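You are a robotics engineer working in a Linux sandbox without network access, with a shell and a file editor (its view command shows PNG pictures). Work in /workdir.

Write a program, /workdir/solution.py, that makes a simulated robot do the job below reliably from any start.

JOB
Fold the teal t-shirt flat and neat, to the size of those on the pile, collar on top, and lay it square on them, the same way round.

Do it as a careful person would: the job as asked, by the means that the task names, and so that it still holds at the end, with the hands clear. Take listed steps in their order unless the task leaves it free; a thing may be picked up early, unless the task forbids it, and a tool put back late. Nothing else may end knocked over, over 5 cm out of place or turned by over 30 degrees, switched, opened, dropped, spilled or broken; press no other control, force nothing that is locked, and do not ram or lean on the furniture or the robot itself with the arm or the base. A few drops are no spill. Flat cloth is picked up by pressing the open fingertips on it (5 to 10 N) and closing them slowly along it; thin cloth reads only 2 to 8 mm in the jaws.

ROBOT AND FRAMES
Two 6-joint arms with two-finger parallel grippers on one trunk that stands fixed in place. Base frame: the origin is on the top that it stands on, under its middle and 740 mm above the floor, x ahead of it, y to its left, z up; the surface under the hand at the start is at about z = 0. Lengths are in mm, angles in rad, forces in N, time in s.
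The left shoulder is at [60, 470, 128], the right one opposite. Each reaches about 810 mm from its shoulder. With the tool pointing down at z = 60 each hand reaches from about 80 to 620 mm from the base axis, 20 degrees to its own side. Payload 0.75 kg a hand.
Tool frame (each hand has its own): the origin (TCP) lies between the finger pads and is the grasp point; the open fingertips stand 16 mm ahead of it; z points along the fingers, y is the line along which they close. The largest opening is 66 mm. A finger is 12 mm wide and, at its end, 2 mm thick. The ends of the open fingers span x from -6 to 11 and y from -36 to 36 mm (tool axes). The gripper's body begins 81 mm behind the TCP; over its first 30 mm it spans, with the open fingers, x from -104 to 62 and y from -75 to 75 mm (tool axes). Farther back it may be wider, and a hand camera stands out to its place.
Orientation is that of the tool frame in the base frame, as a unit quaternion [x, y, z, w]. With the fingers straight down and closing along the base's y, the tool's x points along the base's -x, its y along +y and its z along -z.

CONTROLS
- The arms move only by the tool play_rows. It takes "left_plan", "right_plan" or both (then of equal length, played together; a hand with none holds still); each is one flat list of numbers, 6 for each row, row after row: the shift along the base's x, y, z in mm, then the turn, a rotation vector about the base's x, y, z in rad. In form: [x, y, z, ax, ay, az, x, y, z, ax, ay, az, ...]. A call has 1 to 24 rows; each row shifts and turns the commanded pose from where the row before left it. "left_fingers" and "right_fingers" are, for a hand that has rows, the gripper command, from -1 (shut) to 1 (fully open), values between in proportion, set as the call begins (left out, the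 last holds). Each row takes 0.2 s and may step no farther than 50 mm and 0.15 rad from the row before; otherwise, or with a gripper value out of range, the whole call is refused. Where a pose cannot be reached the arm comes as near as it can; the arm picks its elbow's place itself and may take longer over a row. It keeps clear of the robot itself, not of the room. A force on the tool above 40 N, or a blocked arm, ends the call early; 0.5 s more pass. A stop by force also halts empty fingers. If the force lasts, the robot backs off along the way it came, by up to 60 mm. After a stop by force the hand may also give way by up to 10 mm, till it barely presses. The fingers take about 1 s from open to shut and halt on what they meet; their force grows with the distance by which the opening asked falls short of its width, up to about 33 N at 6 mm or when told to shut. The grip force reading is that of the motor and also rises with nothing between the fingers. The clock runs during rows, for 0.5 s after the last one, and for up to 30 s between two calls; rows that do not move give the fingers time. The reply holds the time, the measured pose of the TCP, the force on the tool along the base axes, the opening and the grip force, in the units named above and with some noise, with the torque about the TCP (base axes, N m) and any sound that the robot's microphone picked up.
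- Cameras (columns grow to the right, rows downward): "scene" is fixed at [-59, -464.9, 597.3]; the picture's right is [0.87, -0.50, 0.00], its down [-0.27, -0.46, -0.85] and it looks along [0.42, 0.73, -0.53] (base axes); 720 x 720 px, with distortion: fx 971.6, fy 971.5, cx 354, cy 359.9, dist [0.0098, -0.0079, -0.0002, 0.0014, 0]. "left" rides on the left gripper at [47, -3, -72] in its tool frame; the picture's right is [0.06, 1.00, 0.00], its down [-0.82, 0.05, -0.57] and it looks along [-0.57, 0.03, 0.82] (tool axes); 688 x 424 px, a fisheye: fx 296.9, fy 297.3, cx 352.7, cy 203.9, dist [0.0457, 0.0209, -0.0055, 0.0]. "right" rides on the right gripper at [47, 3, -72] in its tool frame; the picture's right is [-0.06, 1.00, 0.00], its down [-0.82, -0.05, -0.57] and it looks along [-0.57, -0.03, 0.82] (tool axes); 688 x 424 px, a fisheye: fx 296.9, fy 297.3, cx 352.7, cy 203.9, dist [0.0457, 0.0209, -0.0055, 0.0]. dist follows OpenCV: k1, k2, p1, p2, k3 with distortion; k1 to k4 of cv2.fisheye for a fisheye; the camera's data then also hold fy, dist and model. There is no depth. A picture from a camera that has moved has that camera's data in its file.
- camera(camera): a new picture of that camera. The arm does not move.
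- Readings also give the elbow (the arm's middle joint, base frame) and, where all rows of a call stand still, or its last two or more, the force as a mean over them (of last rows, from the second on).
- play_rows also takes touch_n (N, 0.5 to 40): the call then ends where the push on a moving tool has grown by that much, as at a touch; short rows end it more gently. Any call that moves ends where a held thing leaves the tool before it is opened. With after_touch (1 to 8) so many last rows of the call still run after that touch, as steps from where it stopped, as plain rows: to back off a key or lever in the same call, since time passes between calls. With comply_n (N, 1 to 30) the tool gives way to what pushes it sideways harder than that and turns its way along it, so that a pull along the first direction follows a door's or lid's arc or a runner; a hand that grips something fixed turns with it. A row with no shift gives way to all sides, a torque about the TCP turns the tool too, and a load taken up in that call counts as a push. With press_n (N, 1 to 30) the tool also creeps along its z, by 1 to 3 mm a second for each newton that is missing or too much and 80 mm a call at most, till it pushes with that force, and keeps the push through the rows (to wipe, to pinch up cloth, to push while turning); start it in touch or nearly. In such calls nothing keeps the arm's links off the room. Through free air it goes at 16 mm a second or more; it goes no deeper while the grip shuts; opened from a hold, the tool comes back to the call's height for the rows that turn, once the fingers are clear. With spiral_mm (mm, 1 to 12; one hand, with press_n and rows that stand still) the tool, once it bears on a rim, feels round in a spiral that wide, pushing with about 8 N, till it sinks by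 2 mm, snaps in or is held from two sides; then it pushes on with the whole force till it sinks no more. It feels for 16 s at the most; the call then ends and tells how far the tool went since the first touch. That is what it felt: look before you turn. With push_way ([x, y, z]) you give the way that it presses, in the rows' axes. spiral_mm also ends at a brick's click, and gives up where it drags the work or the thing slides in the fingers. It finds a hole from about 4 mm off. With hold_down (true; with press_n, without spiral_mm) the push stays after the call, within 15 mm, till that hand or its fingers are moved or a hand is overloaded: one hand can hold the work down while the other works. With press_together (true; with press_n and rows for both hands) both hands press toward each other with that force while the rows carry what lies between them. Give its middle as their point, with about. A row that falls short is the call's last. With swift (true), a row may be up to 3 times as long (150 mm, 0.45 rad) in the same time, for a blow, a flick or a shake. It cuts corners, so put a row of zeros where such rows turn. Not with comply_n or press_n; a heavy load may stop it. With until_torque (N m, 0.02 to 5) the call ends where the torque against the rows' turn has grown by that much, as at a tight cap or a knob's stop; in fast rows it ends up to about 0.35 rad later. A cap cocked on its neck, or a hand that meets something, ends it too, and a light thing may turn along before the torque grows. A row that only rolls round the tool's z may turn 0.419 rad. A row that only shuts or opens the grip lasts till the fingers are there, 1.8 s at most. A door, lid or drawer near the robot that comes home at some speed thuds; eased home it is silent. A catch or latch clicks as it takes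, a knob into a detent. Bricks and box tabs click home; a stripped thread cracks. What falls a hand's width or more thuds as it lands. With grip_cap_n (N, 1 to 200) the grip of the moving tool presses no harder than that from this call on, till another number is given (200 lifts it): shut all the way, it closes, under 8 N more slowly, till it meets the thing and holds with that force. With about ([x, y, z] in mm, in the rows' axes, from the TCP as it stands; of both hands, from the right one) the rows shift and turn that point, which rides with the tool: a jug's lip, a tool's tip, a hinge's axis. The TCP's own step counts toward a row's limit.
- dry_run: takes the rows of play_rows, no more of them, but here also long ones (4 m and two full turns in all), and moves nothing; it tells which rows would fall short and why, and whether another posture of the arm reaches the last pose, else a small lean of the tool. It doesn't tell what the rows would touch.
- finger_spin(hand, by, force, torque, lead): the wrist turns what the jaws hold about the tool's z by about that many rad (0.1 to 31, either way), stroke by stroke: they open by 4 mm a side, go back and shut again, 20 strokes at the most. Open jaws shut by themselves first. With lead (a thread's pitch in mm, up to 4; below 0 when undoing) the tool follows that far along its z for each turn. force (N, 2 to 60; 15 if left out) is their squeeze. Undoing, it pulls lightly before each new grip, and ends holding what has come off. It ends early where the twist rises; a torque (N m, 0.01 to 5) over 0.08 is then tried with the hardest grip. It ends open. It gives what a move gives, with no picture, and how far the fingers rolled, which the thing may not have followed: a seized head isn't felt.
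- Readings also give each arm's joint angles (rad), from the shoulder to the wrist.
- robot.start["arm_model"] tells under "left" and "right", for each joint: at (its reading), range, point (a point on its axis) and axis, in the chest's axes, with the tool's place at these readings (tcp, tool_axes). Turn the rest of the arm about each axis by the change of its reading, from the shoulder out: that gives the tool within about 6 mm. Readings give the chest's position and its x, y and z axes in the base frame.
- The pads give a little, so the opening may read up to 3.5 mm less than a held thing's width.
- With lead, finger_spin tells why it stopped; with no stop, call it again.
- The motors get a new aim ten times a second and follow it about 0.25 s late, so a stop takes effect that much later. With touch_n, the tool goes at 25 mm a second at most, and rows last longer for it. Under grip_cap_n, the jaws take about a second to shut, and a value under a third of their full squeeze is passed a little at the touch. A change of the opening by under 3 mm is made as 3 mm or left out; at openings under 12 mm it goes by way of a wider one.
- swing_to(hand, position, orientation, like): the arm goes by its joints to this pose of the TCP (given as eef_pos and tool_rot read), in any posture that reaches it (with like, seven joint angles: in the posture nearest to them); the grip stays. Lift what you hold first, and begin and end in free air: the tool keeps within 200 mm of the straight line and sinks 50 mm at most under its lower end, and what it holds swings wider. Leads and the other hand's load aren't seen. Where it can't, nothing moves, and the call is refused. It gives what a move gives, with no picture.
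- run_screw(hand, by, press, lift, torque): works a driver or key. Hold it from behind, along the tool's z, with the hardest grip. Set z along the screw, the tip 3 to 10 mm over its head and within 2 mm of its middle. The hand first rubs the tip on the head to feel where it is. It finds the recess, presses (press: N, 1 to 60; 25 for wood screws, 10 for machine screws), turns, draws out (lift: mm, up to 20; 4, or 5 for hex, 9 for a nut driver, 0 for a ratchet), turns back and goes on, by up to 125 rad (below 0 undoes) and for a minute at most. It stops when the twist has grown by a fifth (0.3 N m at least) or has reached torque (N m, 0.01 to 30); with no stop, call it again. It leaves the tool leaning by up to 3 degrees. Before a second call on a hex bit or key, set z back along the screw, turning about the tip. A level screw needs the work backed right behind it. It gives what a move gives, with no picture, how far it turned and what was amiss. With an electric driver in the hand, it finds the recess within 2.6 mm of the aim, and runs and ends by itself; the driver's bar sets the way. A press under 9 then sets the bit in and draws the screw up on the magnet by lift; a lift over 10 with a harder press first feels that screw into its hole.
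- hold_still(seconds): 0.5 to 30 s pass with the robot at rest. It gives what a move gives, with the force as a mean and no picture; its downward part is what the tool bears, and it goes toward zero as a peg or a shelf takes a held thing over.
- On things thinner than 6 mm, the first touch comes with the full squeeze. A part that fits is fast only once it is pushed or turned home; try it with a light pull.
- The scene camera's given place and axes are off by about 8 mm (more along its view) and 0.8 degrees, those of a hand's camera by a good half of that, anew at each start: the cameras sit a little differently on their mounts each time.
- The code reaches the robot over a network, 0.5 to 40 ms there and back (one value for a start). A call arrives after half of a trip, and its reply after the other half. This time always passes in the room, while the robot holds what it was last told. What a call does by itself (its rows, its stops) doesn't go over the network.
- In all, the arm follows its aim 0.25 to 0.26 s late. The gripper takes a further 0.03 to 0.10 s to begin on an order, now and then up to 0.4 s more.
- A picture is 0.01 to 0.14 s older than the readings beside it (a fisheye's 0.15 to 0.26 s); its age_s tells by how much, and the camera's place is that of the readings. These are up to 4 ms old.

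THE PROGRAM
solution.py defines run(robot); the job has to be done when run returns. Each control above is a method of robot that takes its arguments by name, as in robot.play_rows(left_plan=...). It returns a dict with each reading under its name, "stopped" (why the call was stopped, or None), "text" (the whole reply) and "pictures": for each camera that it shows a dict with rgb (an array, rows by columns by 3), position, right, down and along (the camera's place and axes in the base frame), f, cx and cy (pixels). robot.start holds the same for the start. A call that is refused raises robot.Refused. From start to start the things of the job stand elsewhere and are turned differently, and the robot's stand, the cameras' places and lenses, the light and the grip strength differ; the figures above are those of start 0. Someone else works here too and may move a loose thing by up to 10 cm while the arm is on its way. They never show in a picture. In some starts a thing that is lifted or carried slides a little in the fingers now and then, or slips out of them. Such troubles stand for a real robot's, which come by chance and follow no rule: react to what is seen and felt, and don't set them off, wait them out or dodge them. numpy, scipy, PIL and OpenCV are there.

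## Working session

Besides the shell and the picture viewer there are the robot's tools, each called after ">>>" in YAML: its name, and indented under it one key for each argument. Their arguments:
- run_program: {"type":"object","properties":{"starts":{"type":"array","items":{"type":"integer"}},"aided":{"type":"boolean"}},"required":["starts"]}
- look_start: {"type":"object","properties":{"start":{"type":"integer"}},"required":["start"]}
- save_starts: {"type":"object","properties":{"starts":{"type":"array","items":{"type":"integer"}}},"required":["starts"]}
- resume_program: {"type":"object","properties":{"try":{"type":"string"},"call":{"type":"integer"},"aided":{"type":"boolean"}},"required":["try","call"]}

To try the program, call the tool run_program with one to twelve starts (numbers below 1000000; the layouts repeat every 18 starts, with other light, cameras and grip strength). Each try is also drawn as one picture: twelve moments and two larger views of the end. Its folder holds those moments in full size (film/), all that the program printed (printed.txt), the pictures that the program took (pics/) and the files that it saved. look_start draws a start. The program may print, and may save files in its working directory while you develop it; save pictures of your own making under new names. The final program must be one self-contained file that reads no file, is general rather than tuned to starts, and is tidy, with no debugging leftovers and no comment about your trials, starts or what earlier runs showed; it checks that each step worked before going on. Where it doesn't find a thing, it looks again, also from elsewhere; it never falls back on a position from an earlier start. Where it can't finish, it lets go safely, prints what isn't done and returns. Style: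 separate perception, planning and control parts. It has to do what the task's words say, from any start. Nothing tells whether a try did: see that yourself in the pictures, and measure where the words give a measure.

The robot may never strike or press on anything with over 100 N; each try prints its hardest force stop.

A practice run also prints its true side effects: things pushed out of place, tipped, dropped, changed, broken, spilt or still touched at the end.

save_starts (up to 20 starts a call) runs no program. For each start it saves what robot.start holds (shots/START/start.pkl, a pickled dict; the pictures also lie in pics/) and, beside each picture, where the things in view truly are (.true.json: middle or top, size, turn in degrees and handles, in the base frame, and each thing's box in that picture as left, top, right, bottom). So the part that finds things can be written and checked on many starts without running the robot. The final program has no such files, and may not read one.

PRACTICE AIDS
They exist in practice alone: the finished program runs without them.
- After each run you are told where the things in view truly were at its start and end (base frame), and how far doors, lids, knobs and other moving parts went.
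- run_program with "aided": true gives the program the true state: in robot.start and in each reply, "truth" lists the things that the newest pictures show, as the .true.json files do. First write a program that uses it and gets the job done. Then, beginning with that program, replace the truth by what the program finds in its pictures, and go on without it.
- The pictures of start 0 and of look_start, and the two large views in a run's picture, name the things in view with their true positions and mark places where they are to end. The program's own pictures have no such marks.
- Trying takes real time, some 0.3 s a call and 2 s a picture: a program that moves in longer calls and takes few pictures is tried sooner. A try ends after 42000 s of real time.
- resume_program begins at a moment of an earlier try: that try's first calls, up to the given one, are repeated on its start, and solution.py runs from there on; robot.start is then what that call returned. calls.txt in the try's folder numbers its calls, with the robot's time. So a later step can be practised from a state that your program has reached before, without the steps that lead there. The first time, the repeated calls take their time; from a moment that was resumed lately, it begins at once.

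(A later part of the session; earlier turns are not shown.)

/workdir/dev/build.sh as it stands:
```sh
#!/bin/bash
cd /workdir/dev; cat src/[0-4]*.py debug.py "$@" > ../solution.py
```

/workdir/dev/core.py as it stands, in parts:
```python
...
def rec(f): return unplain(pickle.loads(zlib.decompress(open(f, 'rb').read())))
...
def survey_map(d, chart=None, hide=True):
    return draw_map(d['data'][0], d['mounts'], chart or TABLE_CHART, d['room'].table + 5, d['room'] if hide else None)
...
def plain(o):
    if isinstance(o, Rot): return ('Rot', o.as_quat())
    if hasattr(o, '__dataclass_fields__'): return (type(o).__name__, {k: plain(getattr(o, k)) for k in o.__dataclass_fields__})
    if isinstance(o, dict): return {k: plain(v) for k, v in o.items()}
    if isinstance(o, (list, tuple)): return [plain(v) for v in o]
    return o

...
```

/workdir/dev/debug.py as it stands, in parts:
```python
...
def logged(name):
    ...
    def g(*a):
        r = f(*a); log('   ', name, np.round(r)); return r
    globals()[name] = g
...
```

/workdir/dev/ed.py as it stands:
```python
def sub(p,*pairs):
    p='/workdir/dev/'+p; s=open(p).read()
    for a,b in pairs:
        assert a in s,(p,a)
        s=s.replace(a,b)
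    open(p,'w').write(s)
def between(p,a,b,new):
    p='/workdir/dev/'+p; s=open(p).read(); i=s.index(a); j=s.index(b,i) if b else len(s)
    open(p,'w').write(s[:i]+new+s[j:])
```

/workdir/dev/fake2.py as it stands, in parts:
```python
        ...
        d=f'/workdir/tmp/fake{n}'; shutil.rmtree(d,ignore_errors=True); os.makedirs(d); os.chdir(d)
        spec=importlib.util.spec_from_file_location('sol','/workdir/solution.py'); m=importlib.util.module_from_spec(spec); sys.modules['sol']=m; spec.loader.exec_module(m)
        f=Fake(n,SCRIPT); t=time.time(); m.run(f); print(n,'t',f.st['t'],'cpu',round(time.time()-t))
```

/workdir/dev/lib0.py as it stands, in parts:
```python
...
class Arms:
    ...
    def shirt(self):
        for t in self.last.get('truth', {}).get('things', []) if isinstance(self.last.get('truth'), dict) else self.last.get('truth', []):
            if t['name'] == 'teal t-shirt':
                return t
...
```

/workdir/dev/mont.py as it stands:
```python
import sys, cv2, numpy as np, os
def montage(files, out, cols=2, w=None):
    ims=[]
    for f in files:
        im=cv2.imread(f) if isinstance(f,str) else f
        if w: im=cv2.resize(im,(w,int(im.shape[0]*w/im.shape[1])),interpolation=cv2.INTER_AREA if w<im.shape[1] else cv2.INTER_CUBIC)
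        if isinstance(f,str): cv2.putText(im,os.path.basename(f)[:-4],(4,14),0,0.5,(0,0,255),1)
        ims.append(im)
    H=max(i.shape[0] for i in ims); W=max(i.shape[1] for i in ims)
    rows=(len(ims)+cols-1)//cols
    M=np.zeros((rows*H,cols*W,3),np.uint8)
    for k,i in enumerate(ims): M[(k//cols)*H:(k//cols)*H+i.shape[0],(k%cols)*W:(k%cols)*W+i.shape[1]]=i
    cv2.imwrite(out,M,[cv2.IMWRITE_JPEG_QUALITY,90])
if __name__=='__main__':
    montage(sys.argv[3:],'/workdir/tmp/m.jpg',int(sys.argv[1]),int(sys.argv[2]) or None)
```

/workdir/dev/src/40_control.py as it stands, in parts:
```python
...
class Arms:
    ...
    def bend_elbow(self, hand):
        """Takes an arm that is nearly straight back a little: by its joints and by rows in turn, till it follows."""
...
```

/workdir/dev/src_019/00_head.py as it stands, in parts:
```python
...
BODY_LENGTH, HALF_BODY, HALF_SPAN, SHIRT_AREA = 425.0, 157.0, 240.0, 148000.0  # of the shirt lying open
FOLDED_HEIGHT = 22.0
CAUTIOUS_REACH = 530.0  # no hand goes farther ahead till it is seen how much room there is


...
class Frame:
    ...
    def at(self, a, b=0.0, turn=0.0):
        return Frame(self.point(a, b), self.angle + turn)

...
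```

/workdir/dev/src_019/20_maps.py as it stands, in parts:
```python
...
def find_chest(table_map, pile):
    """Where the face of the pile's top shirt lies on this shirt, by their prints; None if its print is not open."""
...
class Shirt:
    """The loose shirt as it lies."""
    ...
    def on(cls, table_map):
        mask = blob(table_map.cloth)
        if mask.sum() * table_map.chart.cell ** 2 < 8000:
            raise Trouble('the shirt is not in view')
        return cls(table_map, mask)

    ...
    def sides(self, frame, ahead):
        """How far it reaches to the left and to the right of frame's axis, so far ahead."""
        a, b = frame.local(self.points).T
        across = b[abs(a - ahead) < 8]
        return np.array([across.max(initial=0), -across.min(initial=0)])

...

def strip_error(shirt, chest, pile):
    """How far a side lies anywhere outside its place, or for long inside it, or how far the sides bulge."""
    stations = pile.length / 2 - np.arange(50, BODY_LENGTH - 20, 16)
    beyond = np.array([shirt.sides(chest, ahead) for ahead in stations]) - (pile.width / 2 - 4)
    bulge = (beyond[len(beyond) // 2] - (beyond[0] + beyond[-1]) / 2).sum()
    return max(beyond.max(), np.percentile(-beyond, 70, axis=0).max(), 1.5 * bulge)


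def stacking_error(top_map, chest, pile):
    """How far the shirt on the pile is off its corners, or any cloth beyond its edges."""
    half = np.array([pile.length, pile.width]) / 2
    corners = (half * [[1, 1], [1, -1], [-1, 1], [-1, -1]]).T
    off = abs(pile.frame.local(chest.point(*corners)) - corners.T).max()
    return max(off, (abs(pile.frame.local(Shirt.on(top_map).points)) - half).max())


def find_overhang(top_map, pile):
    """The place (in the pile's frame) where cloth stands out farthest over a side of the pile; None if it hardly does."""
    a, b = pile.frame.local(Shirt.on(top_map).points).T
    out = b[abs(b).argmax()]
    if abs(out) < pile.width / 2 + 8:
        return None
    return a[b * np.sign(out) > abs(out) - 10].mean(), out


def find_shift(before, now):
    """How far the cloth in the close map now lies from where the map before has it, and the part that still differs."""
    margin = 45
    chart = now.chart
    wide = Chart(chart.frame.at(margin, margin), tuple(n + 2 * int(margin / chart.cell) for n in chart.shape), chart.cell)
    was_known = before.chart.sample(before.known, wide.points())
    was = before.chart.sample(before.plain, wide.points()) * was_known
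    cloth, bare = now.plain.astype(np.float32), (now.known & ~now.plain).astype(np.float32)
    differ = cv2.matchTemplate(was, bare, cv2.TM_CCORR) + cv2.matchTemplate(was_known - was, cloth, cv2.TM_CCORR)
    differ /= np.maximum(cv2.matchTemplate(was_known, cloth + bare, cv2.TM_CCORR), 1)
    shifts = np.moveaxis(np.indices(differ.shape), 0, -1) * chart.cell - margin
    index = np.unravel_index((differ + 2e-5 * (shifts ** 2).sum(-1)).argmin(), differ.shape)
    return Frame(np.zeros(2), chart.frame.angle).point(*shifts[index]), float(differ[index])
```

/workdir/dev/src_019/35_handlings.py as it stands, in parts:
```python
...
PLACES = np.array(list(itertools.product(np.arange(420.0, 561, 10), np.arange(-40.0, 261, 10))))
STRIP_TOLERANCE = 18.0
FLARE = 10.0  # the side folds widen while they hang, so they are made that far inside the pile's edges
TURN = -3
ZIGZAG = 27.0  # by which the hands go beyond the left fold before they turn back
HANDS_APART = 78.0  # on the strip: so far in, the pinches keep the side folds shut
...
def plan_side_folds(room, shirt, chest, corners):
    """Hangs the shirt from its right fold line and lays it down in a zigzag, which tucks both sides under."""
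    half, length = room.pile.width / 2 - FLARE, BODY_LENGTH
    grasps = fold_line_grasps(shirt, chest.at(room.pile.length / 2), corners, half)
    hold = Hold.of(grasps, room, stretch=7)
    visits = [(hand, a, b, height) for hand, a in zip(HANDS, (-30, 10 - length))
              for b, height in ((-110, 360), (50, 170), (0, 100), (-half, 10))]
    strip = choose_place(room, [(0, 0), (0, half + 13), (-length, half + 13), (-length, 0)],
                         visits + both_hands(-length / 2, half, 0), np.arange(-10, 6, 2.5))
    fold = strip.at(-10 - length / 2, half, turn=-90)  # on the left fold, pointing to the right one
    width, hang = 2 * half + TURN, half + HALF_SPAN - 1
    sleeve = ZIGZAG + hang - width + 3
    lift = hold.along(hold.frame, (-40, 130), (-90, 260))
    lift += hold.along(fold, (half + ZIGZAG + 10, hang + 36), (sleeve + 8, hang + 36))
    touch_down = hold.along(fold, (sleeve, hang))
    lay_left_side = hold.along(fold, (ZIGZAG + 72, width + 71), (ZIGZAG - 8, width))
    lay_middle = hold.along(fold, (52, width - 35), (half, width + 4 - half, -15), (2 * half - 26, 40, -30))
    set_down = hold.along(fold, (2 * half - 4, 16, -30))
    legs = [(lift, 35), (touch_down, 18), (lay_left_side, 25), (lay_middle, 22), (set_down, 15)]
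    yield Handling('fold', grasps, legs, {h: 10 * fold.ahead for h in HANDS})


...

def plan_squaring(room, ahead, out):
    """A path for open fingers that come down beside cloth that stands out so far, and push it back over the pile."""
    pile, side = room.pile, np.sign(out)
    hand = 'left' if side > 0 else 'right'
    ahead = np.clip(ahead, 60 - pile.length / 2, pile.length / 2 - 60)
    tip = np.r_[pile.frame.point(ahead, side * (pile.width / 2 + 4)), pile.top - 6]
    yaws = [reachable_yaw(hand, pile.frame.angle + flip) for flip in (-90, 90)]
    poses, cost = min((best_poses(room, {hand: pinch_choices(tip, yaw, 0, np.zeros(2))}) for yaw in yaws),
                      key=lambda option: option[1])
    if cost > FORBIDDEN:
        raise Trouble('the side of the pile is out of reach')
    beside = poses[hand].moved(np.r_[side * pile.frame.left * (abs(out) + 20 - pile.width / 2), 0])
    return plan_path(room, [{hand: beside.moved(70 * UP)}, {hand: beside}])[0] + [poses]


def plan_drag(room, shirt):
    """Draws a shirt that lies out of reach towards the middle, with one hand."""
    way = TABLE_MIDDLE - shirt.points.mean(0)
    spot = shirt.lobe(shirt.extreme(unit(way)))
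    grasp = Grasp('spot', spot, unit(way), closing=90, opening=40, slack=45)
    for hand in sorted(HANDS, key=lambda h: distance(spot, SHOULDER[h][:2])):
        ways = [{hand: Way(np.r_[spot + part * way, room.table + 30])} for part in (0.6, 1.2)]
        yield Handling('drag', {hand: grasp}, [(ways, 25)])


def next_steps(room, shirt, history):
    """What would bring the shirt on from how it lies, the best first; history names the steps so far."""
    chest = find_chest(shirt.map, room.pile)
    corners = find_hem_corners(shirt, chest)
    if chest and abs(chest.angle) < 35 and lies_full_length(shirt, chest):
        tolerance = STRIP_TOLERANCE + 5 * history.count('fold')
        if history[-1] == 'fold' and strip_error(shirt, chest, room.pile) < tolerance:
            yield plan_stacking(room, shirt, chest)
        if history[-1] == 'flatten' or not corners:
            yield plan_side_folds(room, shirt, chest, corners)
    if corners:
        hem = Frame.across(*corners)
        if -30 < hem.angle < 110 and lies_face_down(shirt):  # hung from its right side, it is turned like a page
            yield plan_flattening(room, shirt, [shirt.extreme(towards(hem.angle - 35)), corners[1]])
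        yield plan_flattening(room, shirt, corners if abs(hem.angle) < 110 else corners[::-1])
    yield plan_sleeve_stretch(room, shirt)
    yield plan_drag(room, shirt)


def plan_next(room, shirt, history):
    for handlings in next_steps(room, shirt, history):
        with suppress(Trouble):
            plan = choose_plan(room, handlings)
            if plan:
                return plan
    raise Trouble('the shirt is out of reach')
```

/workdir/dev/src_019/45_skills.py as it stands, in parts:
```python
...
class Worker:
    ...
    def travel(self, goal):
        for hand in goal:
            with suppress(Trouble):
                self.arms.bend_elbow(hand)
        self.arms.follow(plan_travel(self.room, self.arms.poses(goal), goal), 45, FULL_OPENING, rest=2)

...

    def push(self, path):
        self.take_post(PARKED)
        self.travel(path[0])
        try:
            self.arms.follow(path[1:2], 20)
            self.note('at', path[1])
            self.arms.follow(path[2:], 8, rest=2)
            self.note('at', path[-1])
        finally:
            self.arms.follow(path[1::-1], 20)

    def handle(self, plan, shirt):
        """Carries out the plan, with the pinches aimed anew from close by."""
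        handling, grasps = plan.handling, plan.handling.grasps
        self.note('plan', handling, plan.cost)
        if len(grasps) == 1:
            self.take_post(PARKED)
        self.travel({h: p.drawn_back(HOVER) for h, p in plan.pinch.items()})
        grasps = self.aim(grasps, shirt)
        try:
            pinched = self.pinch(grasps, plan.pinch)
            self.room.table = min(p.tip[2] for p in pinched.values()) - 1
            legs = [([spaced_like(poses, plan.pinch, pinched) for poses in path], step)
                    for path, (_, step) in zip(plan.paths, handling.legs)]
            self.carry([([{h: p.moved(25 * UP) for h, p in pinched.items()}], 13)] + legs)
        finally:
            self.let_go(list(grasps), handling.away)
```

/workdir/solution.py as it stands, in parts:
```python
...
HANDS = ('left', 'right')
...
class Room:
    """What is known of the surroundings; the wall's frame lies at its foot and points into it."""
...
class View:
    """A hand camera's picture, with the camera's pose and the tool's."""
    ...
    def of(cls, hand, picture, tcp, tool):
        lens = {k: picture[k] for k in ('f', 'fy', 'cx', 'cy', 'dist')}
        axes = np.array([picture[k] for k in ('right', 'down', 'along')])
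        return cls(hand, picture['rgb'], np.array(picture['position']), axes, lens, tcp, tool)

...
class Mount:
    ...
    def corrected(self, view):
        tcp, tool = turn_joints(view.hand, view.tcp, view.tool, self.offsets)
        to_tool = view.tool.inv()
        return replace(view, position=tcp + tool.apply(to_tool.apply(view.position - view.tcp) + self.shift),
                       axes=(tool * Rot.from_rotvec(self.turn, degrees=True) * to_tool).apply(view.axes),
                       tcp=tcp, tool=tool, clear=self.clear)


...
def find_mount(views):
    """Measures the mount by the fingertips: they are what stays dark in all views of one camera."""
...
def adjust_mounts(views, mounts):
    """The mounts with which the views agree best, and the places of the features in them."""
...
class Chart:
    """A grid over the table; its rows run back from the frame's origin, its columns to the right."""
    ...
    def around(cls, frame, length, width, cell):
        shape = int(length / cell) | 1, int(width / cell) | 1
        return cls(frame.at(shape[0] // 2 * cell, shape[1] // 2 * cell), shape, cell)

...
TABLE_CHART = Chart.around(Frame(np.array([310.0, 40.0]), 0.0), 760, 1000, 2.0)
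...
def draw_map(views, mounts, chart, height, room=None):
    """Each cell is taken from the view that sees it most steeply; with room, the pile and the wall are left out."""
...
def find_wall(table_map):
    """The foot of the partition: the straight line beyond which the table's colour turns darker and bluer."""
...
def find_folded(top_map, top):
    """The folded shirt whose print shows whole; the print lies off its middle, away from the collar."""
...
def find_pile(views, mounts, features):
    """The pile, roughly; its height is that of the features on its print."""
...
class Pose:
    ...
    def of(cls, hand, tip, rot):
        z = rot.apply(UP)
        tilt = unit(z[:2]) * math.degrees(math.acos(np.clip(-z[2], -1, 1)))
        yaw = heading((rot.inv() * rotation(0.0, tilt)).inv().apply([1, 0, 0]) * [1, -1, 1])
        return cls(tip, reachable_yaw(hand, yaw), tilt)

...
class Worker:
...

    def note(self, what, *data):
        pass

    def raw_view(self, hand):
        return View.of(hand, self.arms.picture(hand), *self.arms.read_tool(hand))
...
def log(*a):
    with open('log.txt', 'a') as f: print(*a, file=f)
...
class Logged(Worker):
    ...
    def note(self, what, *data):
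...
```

```bash
cd /workdir/dev; python3 - <<'E'
from ed import *
between('src/20_maps.py','def find_overhang','def find_shift','')
between('src/35_handlings.py','def plan_squaring','def plan_drag','')
between('src/45_skills.py','    def push(','    def handle(','')
sub('src/45_skills.py',("""            with suppress(Trouble):
                self.arms.bend_elbow(hand)
""","""            self.arms.bend_elbow(hand)
"""))
sub('src/00_head.py',("FOLDED_HEIGHT = 22.0\n","FOLDED_HEIGHT = 22.0\nFLARE = 10.0  # the side folds widen while they hang, so they are made that far inside the pile's edges\n"))
between('src/20_maps.py','def strip_error','def stacking_error','''def strip_error(shirt, chest, pile):
    """The strip's worst fault, as a part of what may pass: sticking out, too wide a chest, too narrow, bulging."""
    stations = pile.length / 2 - np.arange(50, BODY_LENGTH - 20, 16)
    beyond = np.array([shirt.sides(chest, ahead) for ahead in stations]) - (pile.width / 2 - FLARE)
    middle = len(beyond) // 2
    wide, narrow = np.median(beyond[:middle], 0).max(), np.percentile(-beyond, 70, axis=0).max()
    bulge = (beyond[middle] - (beyond[0] + beyond[-1]) / 2).sum()
    return max(beyond.max() / 33, wide / 10, narrow / 20, bulge / 15)


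''')
sub('src/35_handlings.py',("STRIP_TOLERANCE = 18.0\nFLARE = 10.0  # the side folds widen while they hang, so they are made that far inside the pile's edges\nTURN = -3\n",""),
("""        tolerance = STRIP_TOLERANCE + 5 * history.count('fold')
        if history[-1] == 'fold' and strip_error(shirt, chest, room.pile) < tolerance:
""","""        lenience = 1 + 0.3 * history[:-1].count('fold')
        if history[-1] == 'fold' and strip_error(shirt, chest, room.pile) < lenience:
"""),
("""    width, hang = 2 * half + TURN, half + HALF_SPAN - 1
""","""    left, right = shirt.sides(chest, -room.pile.length / 2)
    right = np.clip(right, half - 20, half)
    missed = left - half if abs(left - half) < 30 else 0  # by a left fold that is there already
    width, hang = half - missed + right - 3, right + HALF_SPAN - 1
"""),
("(half, width + 4 - half, -15), (2 * half - 26, 40, -30))","(width / 2, width / 2 + 4, -15), (width - 23, 40, -30))"),
("(2 * half - 4, 16, -30)","(width - 1, 16, -30)"))
sub('debug.py',("np.round(r))","np.round(r, 2))"))
E
cat core.py; cat t35.py; cat t27.py; cat build.sh
```

```text
import glob, pickle, time, sys, os
for _f in sorted(glob.glob('/workdir/dev/src/[0-4]*.py')): exec(compile(open(_f).read(), _f, 'exec'))
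sys.path.insert(0,'/workdir/dev')
from mont import montage
np.set_printoptions(suppress=True,precision=1,linewidth=170)
def show(m, pts=(), mask=None, text=''):
    T=m.rgb[...,::-1].copy()
    if mask is not False: cv2.drawContours(T,cv2.findContours((m.cloth if mask is None else mask).astype(np.uint8),cv2.RETR_LIST,cv2.CHAIN_APPROX_NONE)[0],-1,(0,255,255),1)
    for p,c in pts:
        i=-m.chart.frame.local(p)/m.chart.cell; cv2.circle(T,(int(round(i[1])),int(round(i[0]))),3,c,1)
    cv2.putText(T,text,(3,T.shape[0]-6),0,.5,(0,0,255),1)
    return T
import zlib
def unplain(o):
    if isinstance(o, tuple) and len(o) == 2 and isinstance(o[0], str):
        if o[0] == 'Rot': return Rot.from_quat(o[1])
        cls = globals()[o[0]]
        return cls(**{k: unplain(v) for k, v in o[1].items() if k in cls.__dataclass_fields__})
    if isinstance(o, dict): return {k: unplain(v) for k, v in o.items()}
    if isinstance(o, list): return [unplain(v) for v in o]
    return o
def rec(f): return unplain(pickle.loads(zlib.decompress(open(f, 'rb').read())))
def own(d):
    for t in d['truth'] or []:
        if 'own_corners' in t: return t
def survey_map(d, chart=None, hide=True):
    return draw_map(d['data'][0], d['mounts'], chart or TABLE_CHART, d['room'].table + 5, d['room'] if hide else None)
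import json
def layout(n):
    th={}
    for c in ['scene','left','right']:
        for t in json.load(open(f'/workdir/shots/{n}/pics/000_{c}.true.json'))['things']: th[(t['name'],tuple(t['centre']))]=t
    p=max([t for t in th.values() if 'folded' in t['name']],key=lambda t:t['top_z']); c=np.array(p['corners'])[:,:2]; cs=c[np.argsort(c[:,0])]; d=cs[2]+cs[3]-cs[0]-cs[1]
    f=Frame(c.mean(0),heading(d)); f=Frame(f.point(7),f.angle)
    return Room(p['top_z']-60,Frame(np.array([580.,0]),0.),Pile(f,213,176,p['top_z']-3))
def plain(o):
    if isinstance(o, Rot): return ('Rot', o.as_quat())
    if hasattr(o, '__dataclass_fields__'): return (type(o).__name__, {k: plain(getattr(o, k)) for k in o.__dataclass_fields__})
    if isinstance(o, dict): return {k: plain(v) for k, v in o.items()}
    if isinstance(o, (list, tuple)): return [plain(v) for v in o]
    return o

def aimed(fs): return [(g.centre,c) for x in fs if 'aim' in x for g,c in zip(rec(x)['data'][1].values(),((0,0,255),(255,0,0)))]
# first strips of a run
exec(open('/workdir/dev/core.py').read())
ims=[]
for D in sorted(glob.glob(f'/workdir/runs/{sys.argv[1]}_start*')):
    fs=sorted(glob.glob(D+'/*K_survey.pkl'))
    if not fs: continue
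    for f in fs[:int(sys.argv[2]) if sys.argv[2:] else 1]:
        d=rec(f); m=survey_map(d); s=Shirt.on(m); p=d['room'].pile; c=find_chest(m,p); v=[l.strip()[8:] for l in open(D+'/log.txt') if l.startswith('variant')][:1]
        txt=f"{D[-6:]} {v} h{own(d)['top_z']-d['room'].table:.0f}" if own(d) else D[-6:]
        if c:
            a,b=c.local(s.points).T
            print(txt, 'len',[round(np.ptp(a[abs(b-l)<6])) if (abs(b-l)<6).any() else 0 for l in (-65,0,65)], f'err {strip_error(s,c,p):.0f}', str([s.sides(c,p.length/2-a).round().astype(int).tolist() for a in (50,130,220,300,390)]).replace(', ',','))
        else: print(txt,'no chest')
        ims.append(show(survey_map(d,Chart.around(Frame(s.points.mean(0),0.),500,330,1.25)),[],False,txt.replace("'",'')))
montage(ims,'/workdir/tmp/m.jpg',7 if len(ims)>12 else 6,230)
exec(open('/workdir/dev/core.py').read())
def sweep(views,chart,heights):
    cost=[]
    G=[cv2.cvtColor(v.rgb,cv2.COLOR_RGB2GRAY).astype(np.float32) for v in views]
    G=[cv2.GaussianBlur(g,(0,0),.8)-cv2.GaussianBlur(g,(0,0),4) for g in G]; G=[g/np.sqrt(cv2.GaussianBlur(g*g,(0,0),5)+1) for g in G]
    for z in heights:
        P=chart.points(z); S=[v.sample(g,P) for v,g in zip(views,G)]; W=[v.sample(v.clear*255,P)>250 for v in views]
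        num=sum(S[i]*S[j]*(W[i]&W[j]) for i,j in itertools.combinations(range(len(S)),2)); den=sum((W[i]&W[j])*1. for i,j in itertools.combinations(range(len(S)),2))
        cost.append(cv2.GaussianBlur(num.astype(np.float32),(0,0),7/chart.cell)/(cv2.GaussianBlur(den,(0,0),7/chart.cell)+.05))
    return heights[np.argmax(cost,0)].astype(np.float32)
def surface(d,p,z):
    ch=Chart.around(p.frame,290,290,1.0); H=sweep(d['data'][0],ch,np.arange(z-35,z+35,1.5)); H=ndimage.median_filter(H,11)
    P=np.dstack([ch.points(),H]); ch2=replace(ch); ch2.points=lambda h:P
    return H,draw_map(d['data'][0],d['mounts'],ch2,0)
def finals(run,S=()):
    """first Z look after each stacking"""
    for s in S or sorted([f.split('start')[1] for f in glob.glob(f'/workdir/runs/{run}_start*')],key=int):
        fs=sorted(glob.glob(f'/workdir/runs/{run}_start{s}/[0-9]*.pkl'))
        for a,b in zip(fs,fs[1:]):
            if b.endswith('Z_pile.pkl') and not a.endswith('Z_pile.pkl'): yield s,b
if __name__=='__main__':
  ims=[]
  for s,f in finals(sys.argv[1],sys.argv[2:]):
    d=rec(f); p=d['room'].pile; H,m=surface(d,p,p.top+25); c=145; core=H[c-85:c+80,c-70:c+70]-p.top
    top=draw_map(d['data'][0],d['mounts'],Chart.around(p.frame,290,290,1.0),p.top+22); im=show(top,[],False,f'{s} L{int(s)%18}'); cv2.rectangle(im,(int(c-p.width/2),int(c-p.length/2)),(int(c+p.width/2),int(c+p.length/2)),(0,0,255),1); ims.append(im)
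    im=cv2.applyColorMap(np.clip((H-p.top)*5,0,255).astype(np.uint8),cv2.COLORMAP_JET); im[~m.cloth]=255; ims.append(im)
    ch=find_chest(top,p); t=own(d); txt=f"{s} L{int(s)%18} h{np.percentile(core,[5,50,95]).round().astype(int)} sd {core.std():.1f}"
    if ch: txt+=f" print {p.frame.local(ch.origin).round().astype(int)} {ch.angle-p.frame.angle:.0f} err {stacking_error(top,ch,p):.0f}"
    if t:
        q=max([t for t in d['truth'] if 'folded' in t['name']],key=lambda t:t['top_z']); L=lambda x:p.frame.local(x).round().astype(int).tolist()
        txt+=f" thick {t['top_z']-q['top_z']:.0f} neck {L(t['neck'])} hem {L(t['own_corners'][:2])} sl {L(t['own_corners'][2:])}"
    print(txt)
  montage(ims,'/workdir/tmp/m.jpg',6,265)
#!/bin/bash
cd /workdir/dev; cat src/[0-4]*.py debug.py "$@" > ../solution.py
```

```bash
cd /workdir/dev; cat > t54.py <<'E'
exec(open('/workdir/dev/core.py').read())
for run in sys.argv[1:]:
  out=[]
  for f in sorted(glob.glob(f'/workdir/runs/{run}_start*/*K_survey.pkl')):
    d=rec(f); m=survey_map(d); s=Shirt.on(m); p=d['room'].pile; c=find_chest(m,p)
    out.append(f"{f.split('start')[1].split('/')[0]}:{strip_error(s,c,p):.2f}" if c else 'none')
  print(run,*out)
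E
python3 t54.py 017 018 019; ls ../runs/019_start868606 ../runs/019_start868606/pics | tr '\n' ' '; cat ../runs/019_start868606/pics/*5_left.json | head -c 700
```

```text
017 100253:0.63 171346:0.55 19111:0.57 312885:0.41 355200:1.11 410383:0.83 419724:0.46 619670:0.28 733161:0.65 877174:0.62 887649:0.51 903461:0.91
018 194555:0.74 253696:0.85 317627:0.78 413174:0.81 448898:0.82 496600:1.46 611956:0.83 634189:0.63 769039:0.74 882810:0.87 981638:1.08
019 230080:1.11 263451:0.70 307311:0.58 307311:1.06 426429:0.58 426429:0.68 461629:0.54 461629:1.73 690066:0.50 743729:0.98 743729:0.57 758245:0.84 868606:0.66 900061:0.74 92820:0.66 957012:0.48
../runs/019_start868606: 001__first.pkl 002__pile.pkl 003_A_survey.pkl 004_A_aim.pkl 005_B_survey.pkl 006_B_aim.pkl 007_J_survey.pkl 008_J_aim.pkl 009_K_pile.pkl 010_K_survey.pkl 011_K_aim.pkl 011_K_scene221.7.jpg 012_Z_pile.pkl calls.txt film film.png log.txt moves.pkl pics printed.txt solution.py  ../runs/019_start868606/pics: 000_left.json 000_left.png 000_right.json 000_right.png 000_scene.json 000_scene.png 002_left.json 002_left.png 003_right.json 003_right.png 006_left.json 006_left.png 007_right.json 007_right.png 009_left.json 009_left.png 010_right.json 010_right.png 013_left.json 013_left.png 014_right.json 014_right.png 017_right.json 017_right.png 019_right.json 019_right.png 021_right.json 021_right.png 024_left.json 024_left.png 026_left.json 026_left.png 029_left.json 029_left.png 032_left.json 032_left.png 033_right.json 033_right.png 049_left.json 049_left.png 051_left.json 051_left.png 054_left.json 054_left.png 058_left.json 058_left.png 059_right.json 059_right.png 077_left.json 077_left.png 079_left.json 079_left.png 082_left.json 082_left.png 086_left.json 086_left.png 087_right.json 087_right.png 106_right.json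 106_right.png 109_right.json 109_right.png 111_right.json 111_right.png 113_left.json 113_left.png 115_left.json 115_left.png 118_left.json 118_left.png 120_left.json 120_left.png 121_right.json 121_right.png 131_scene.json 131_scene.png 140_right.json 140_right.png 142_right.json 142_right.png 144_right.json 144_right.png {"position": [239.7, 283.8, 445.6], "right": [-0.0725, 0.9915, -0.1074], "down": [0.8288, 0.1198, 0.5464], "along": [0.5547, -0.0494, -0.8305], "f": 296.9, "cx": 352.7, "cy": 203.9, "fy": 297.3, "dist": [0.0457, 0.0209, -0.0055, 0.0], "model": "fisheye", "age_s": 0.19}
```

```bash
cd /workdir/dev; cat > mkclean.py <<'E'
import glob, re
s = ''.join(open(f).read() for f in sorted(glob.glob('/workdir/dev/src/[0-4]*.py')))
s = s.replace("    def note(self, what, *data):\n        pass\n\n", "")
s = re.sub(r"\n *self\.note\(.*", "", s)
s = re.sub(r"\n+(# -{20})", r"\n\n\n\1", s)
open('/workdir/solution.py', 'w').write(s.rstrip('\n') + '\n')
for i, l in enumerate(s.split('\n')):
    if len(l) > 120: print('long', i + 1, len(l), l[:60])
print(len(s.split('\n')), 'lines')
E
cat > ev.py <<'E'
# rebuilds *_K_survey.pkl and *_Z_pile.pkl of clean runs from their pictures
exec(open('/workdir/dev/core.py').read())
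from multiprocessing import Pool
REF={v.hand:v for v in rec('/workdir/runs/019_start868606/001__first.pkl')['data'][0]}
def load(f):
    h=f.split('_')[-1][:-4]; p=json.load(open(f[:-4]+'.json')); p['rgb']=cv2.imread(f)[...,::-1].copy(); r=REF[h]
    A=r.tool.inv().apply(r.axes); o=r.tool.inv().apply(r.position-r.tcp)
    tool=Rot.align_vectors(np.array([p[k] for k in ('right','down','along')]),A)[0]
    return View.of(h,p,np.array(p['position'])-tool.apply(o),tool)
def do(D):
    fs=[f for f in sorted(glob.glob(D+'/pics/*.png')) if '/000_' not in f and 'scene' not in f]
    V=[load(f) for f in fs]; seq=''.join(v.hand[0] for v in V)
    i=seq.index('lrlrlrlrrrr'); first=V[i:i+8]
    mounts,places=adjust_mounts(first,{h:find_mount([v for v in first if v.hand==h]) for h in HANDS})
    V=[mounts[v.hand].corrected(v) for v in V]; room=Room()
    room.wall=find_wall(draw_map(V[i:i+8],mounts,TABLE_CHART,0)) or room.wall
    r=find_pile(V[i:i+8],mounts,places); room.pile=find_folded(draw_map(V[i+8:i+11],mounts,Chart.around(r.frame,460,460,1.),r.top),r.top); room.table=r.top-55
    def save(n,name,views): open(f'{D}/{n:03d}_{name}.pkl','wb').write(zlib.compress(pickle.dumps(plain(dict(data=[views],room=room,mounts=mounts,truth=None))),1))
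    import re
    for m in list(re.finditer('rrrlll',seq))[1:]:
        k=m.start(); p=room.pile; fr=find_chest(draw_map(V[k:k+3],mounts,Chart.around(p.frame,460,460,1.),p.top),p)
        if fr: room.pile=replace(p,frame=fr)
        save(k,'K_pile',V[k:k+3]); save(k+3,'K_survey',V[k+3:k+6])
    if seq.endswith('rrr'): save(len(V),'Z_pile',V[-3:])
    open(D+'/log.txt','a').close()
    return D[-6:],len(seq)
if __name__=='__main__':
    print(Pool(4).map(do,sorted(glob.glob(f'/workdir/runs/{sys.argv[1]}_start*'))))
E
python3 mkclean.py; python3 -m pyflakes ../solution.py 2>&1 | head; cat fake2.py | head -60; nproc
```

```text
long 621 122     wide = Chart(chart.frame.at(margin, margin), tuple(n + 2
1421 lines
python3.13: No module named pyflakes
# rendered kinematic stand-in: python3 fake2.py START [stages]; shirt drawings follow the releases
import pickle, json, numpy as np, sys, os, importlib.util, cv2, math, shutil, time
from scipy.spatial.transform import Rotation as Rot
exec(open('/workdir/dev/lib0.py').read())
TEAL=(62,145,138)
def assets():
    f='/workdir/tmp/assets.pkl'
    if os.path.exists(f): return pickle.load(open(f,'rb'))
    def rect(s,name,z,c,ang):
        files,v,*_=pickle.load(open(f'/workdir/runs/006_start{s}/ba.pkl','rb')); k=[j for j,f in enumerate(files) if f.endswith(name+'.pkl')][0]
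        pic=pickle.load(open(f'/workdir/runs/006_start{s}/c_{name}.pkl','rb'))['pic']; R=Rot.from_rotvec(v[k,:3],degrees=True)
        pic=dict(pic,position=pic['position']+v[k,3:],**{a:R.apply(pic[a]) for a in ('right','down','along')})
        A,B=np.meshgrid(np.arange(-200,200.),np.arange(-200,200.),indexing='ij'); t=math.radians(ang)
        P=np.stack([c[0]+A*math.cos(t)-B*math.sin(t),c[1]+A*math.sin(t)+B*math.cos(t),A*0+z],-1); uv=project(pic,P).astype(np.float32)
        im=cv2.remap(pic['rgb'],uv[...,0],uv[...,1],1); g=im.astype(float); m=((g[...,1]-g[...,0])/(g[...,1]+g[...,0]+15)>.2)
        from scipy import ndimage
        m=ndimage.binary_fill_holes(ndimage.binary_closing(m,iterations=2)); l,_=ndimage.label(m); return im,l==l[200,200]
    pile=rect(5,'right_11',49,(214,-157),37.5); m=np.zeros((400,400),np.uint8)
    cv2.fillPoly(m,[np.array([(200+b,200+a) for a,b in [(-107,-85),(-107,85),(85,90),(107,52),(97,0),(107,-52),(85,-90)]])],1)
    im=pile[0].copy(); im[~pile[1]]=np.median(im[pile[1]],0)
    a=dict(pile=(im,m>0),heap=rect(5,'left_00',10,(225,177),48)); pickle.dump(a,open(f,'wb')); return a
AS=assets()
def drawing(poly,chest=None):
    im=np.zeros((800,800,3),np.uint8); im[:]=np.median(AS['pile'][0][AS['pile'][1]],0); m=np.zeros((800,800),np.uint8)
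    if chest is not None: o=int(chest)+200; im[o+100:o+300,300:500]=AS['pile'][0][100:300,100:300]
    cv2.fillPoly(m,[np.array([(400+b,400+a) for a,b in poly],np.int32)],1); return im,m>0
def sym(half): return half+[(a,-b) for a,b in half[::-1]]
FLAT=sym([(200,0),(210,52),(175,125),(95,240),(15,200),(45,155),(-210,155)])
STRIP=sym([(200,0),(210,52),(190,90),(-210,90)])
SHAPES=dict(A=drawing(sym([(150,225),(100,225),(95,155),(-150,155)])),flat=drawing(FLAT,103),back=drawing(FLAT),strip=drawing(STRIP,103),backstrip=drawing(STRIP),
    side=drawing([(200,0),(210,52),(175,125),(95,240),(15,200),(45,155),(-210,155),(-210,-90),(190,-90),(210,-52)]),
    side2=drawing([(a,-b) for a,b in [(200,0),(210,52),(175,125),(95,240),(15,200),(45,155),(-210,155),(-210,-90),(190,-90),(210,-52)]]),
    packet=AS['pile'],backpacket=drawing(sym([(97,0),(107,52),(85,90),(-107,90)])),heap=AS['heap'])
class Fake:
    class Refused(Exception): pass
    def __init__(s, n, script):
        s.start=pickle.load(open(f'/workdir/shots/{n}/start.pkl','rb')); th={}
        for c in ['scene','left','right']:
            for t in json.load(open(f'/workdir/shots/{n}/pics/000_{c}.true.json'))['things']: th[(t['name'],tuple(t['centre']))]=t
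        s.start['truth']=s.truth=list(th.values()); s.st=dict(s.start,text=''); s.script=list(script); s.log=[]
        t=[t for t in s.truth if 'own_corners' in t][0]; c=np.array(t['own_corners']); d=c[3]-c[2]
        s.shirt=('heap',t['centre'][:2],math.degrees(math.atan2(d[1],d[0]))-90,4)
        p=max([t for t in s.truth if 'folded' in t['name']],key=lambda t:t['top_z']); c=np.array(p['corners'])[:,:2]; c=c[np.argsort(c[:,0])]; d=c[2]+c[3]-c[0]-c[1]
        s.pile=('pile',p['centre'][:2],math.degrees(math.atan2(d[1],d[0])),56)
        s.cam={}; s.shut=False; rng=np.random.default_rng(0)
        s.table=np.clip(np.array([190,180,160])+cv2.GaussianBlur(rng.normal(0,40,(900,900)),(0,0),3)[...,None],0,255).astype(np.uint8); s.table[(WALL+400)//2:]=(100,112,130)
        for h in HANDS:
            p=s.start['pictures'][h]; R=Rot.from_quat(s.st[h+'_tool_rot']); r,c=np.indices((424,688)); x=(c-p['cx'])/p['f']; y=(r-p['cy'])/p['fy']; rr=np.hypot(x,y)+1e-9
            T=np.linspace(0,1.5,500); th=np.interp(rr,T*np.polyval(np.r_[p['dist'][::-1],1],T**2),T)
            ray=np.stack([np.sin(th)*x/rr,np.sin(th)*y/rr,np.cos(th)],-1); ax=R.inv().apply(np.array([p[k] for k in ('right','down','along')]))
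            m=(np.hypot(c-352,r-204)>345).astype(np.uint8)
            for o in (-1,1):
                uv=project(p,np.array(s.st[h+'_eef_pos'])+R.apply([6,33.5*o,16])); cv2.fillPoly(m,[(np.array([[0,0],[-4,28],[55,300],[400,300],[400,60],[145,56]])*[o,1]+uv).astype(np.int32)],1)
            s.cam[h]=(R.inv().apply(p['position']-np.array(s.st[h+'_eef_pos'])),ax,ray@ax,m>0,p)
    def tips(s): return {h:np.array(s.st[h+'_eef_pos'])+Rot.from_quat(s.st[h+'_tool_rot']).apply([0,0,16]) for h in HANDS}
    def play_rows(s, **k):
        s.st=dict(s.st); n=0; hs=[h for h in HANDS if h+'_plan' in k]
        for h in HANDS:
            if h in hs:
                r=np.reshape(k[h+'_plan'],(-1,6)); n=len(r); assert 0<n<=24
2
```

```bash
cd /workdir/dev; python3 - <<'E'
from ed import *
sub('src/20_maps.py',("""    margin = 45
    chart = now.chart
    wide = Chart(chart.frame.at(margin, margin), tuple(n + 2 * int(margin / chart.cell) for n in chart.shape), chart.cell)
""","""    chart, margin = now.chart, 45
    shape = tuple(n + 2 * int(margin / chart.cell) for n in chart.shape)
    wide = Chart(chart.frame.at(margin, margin), shape, chart.cell)
"""))
E
python3 mkclean.py; python3 fake2.py 9 | tail -5; python3 pick.py 2 8 10 11 14 17 0 3 5 6 9 13; cp -r src src_030
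```

```text
1421 lines
Trouble: the shirt is not where it was seen
Trouble: the shirt is not where it was seen
Trouble: the shirt is not where it was seen
Not done: the shirt is not folded and on the pile.
9 t 297.1 cpu 68
[867170, 206540, 75556, 320771, 439034, 43685, 34578, 365727, 423797, 303342, 713133, 405049]
```

```bash
cd /workdir/dev; sed -i 's/^STRIP=.*/STRIP=sym([(200,0),(210,52),(190,80),(-210,80)])/' fake2.py; python3 fake2.py 9 | tail -5
```

```text
Done.
9 t 192.2 cpu 40
```

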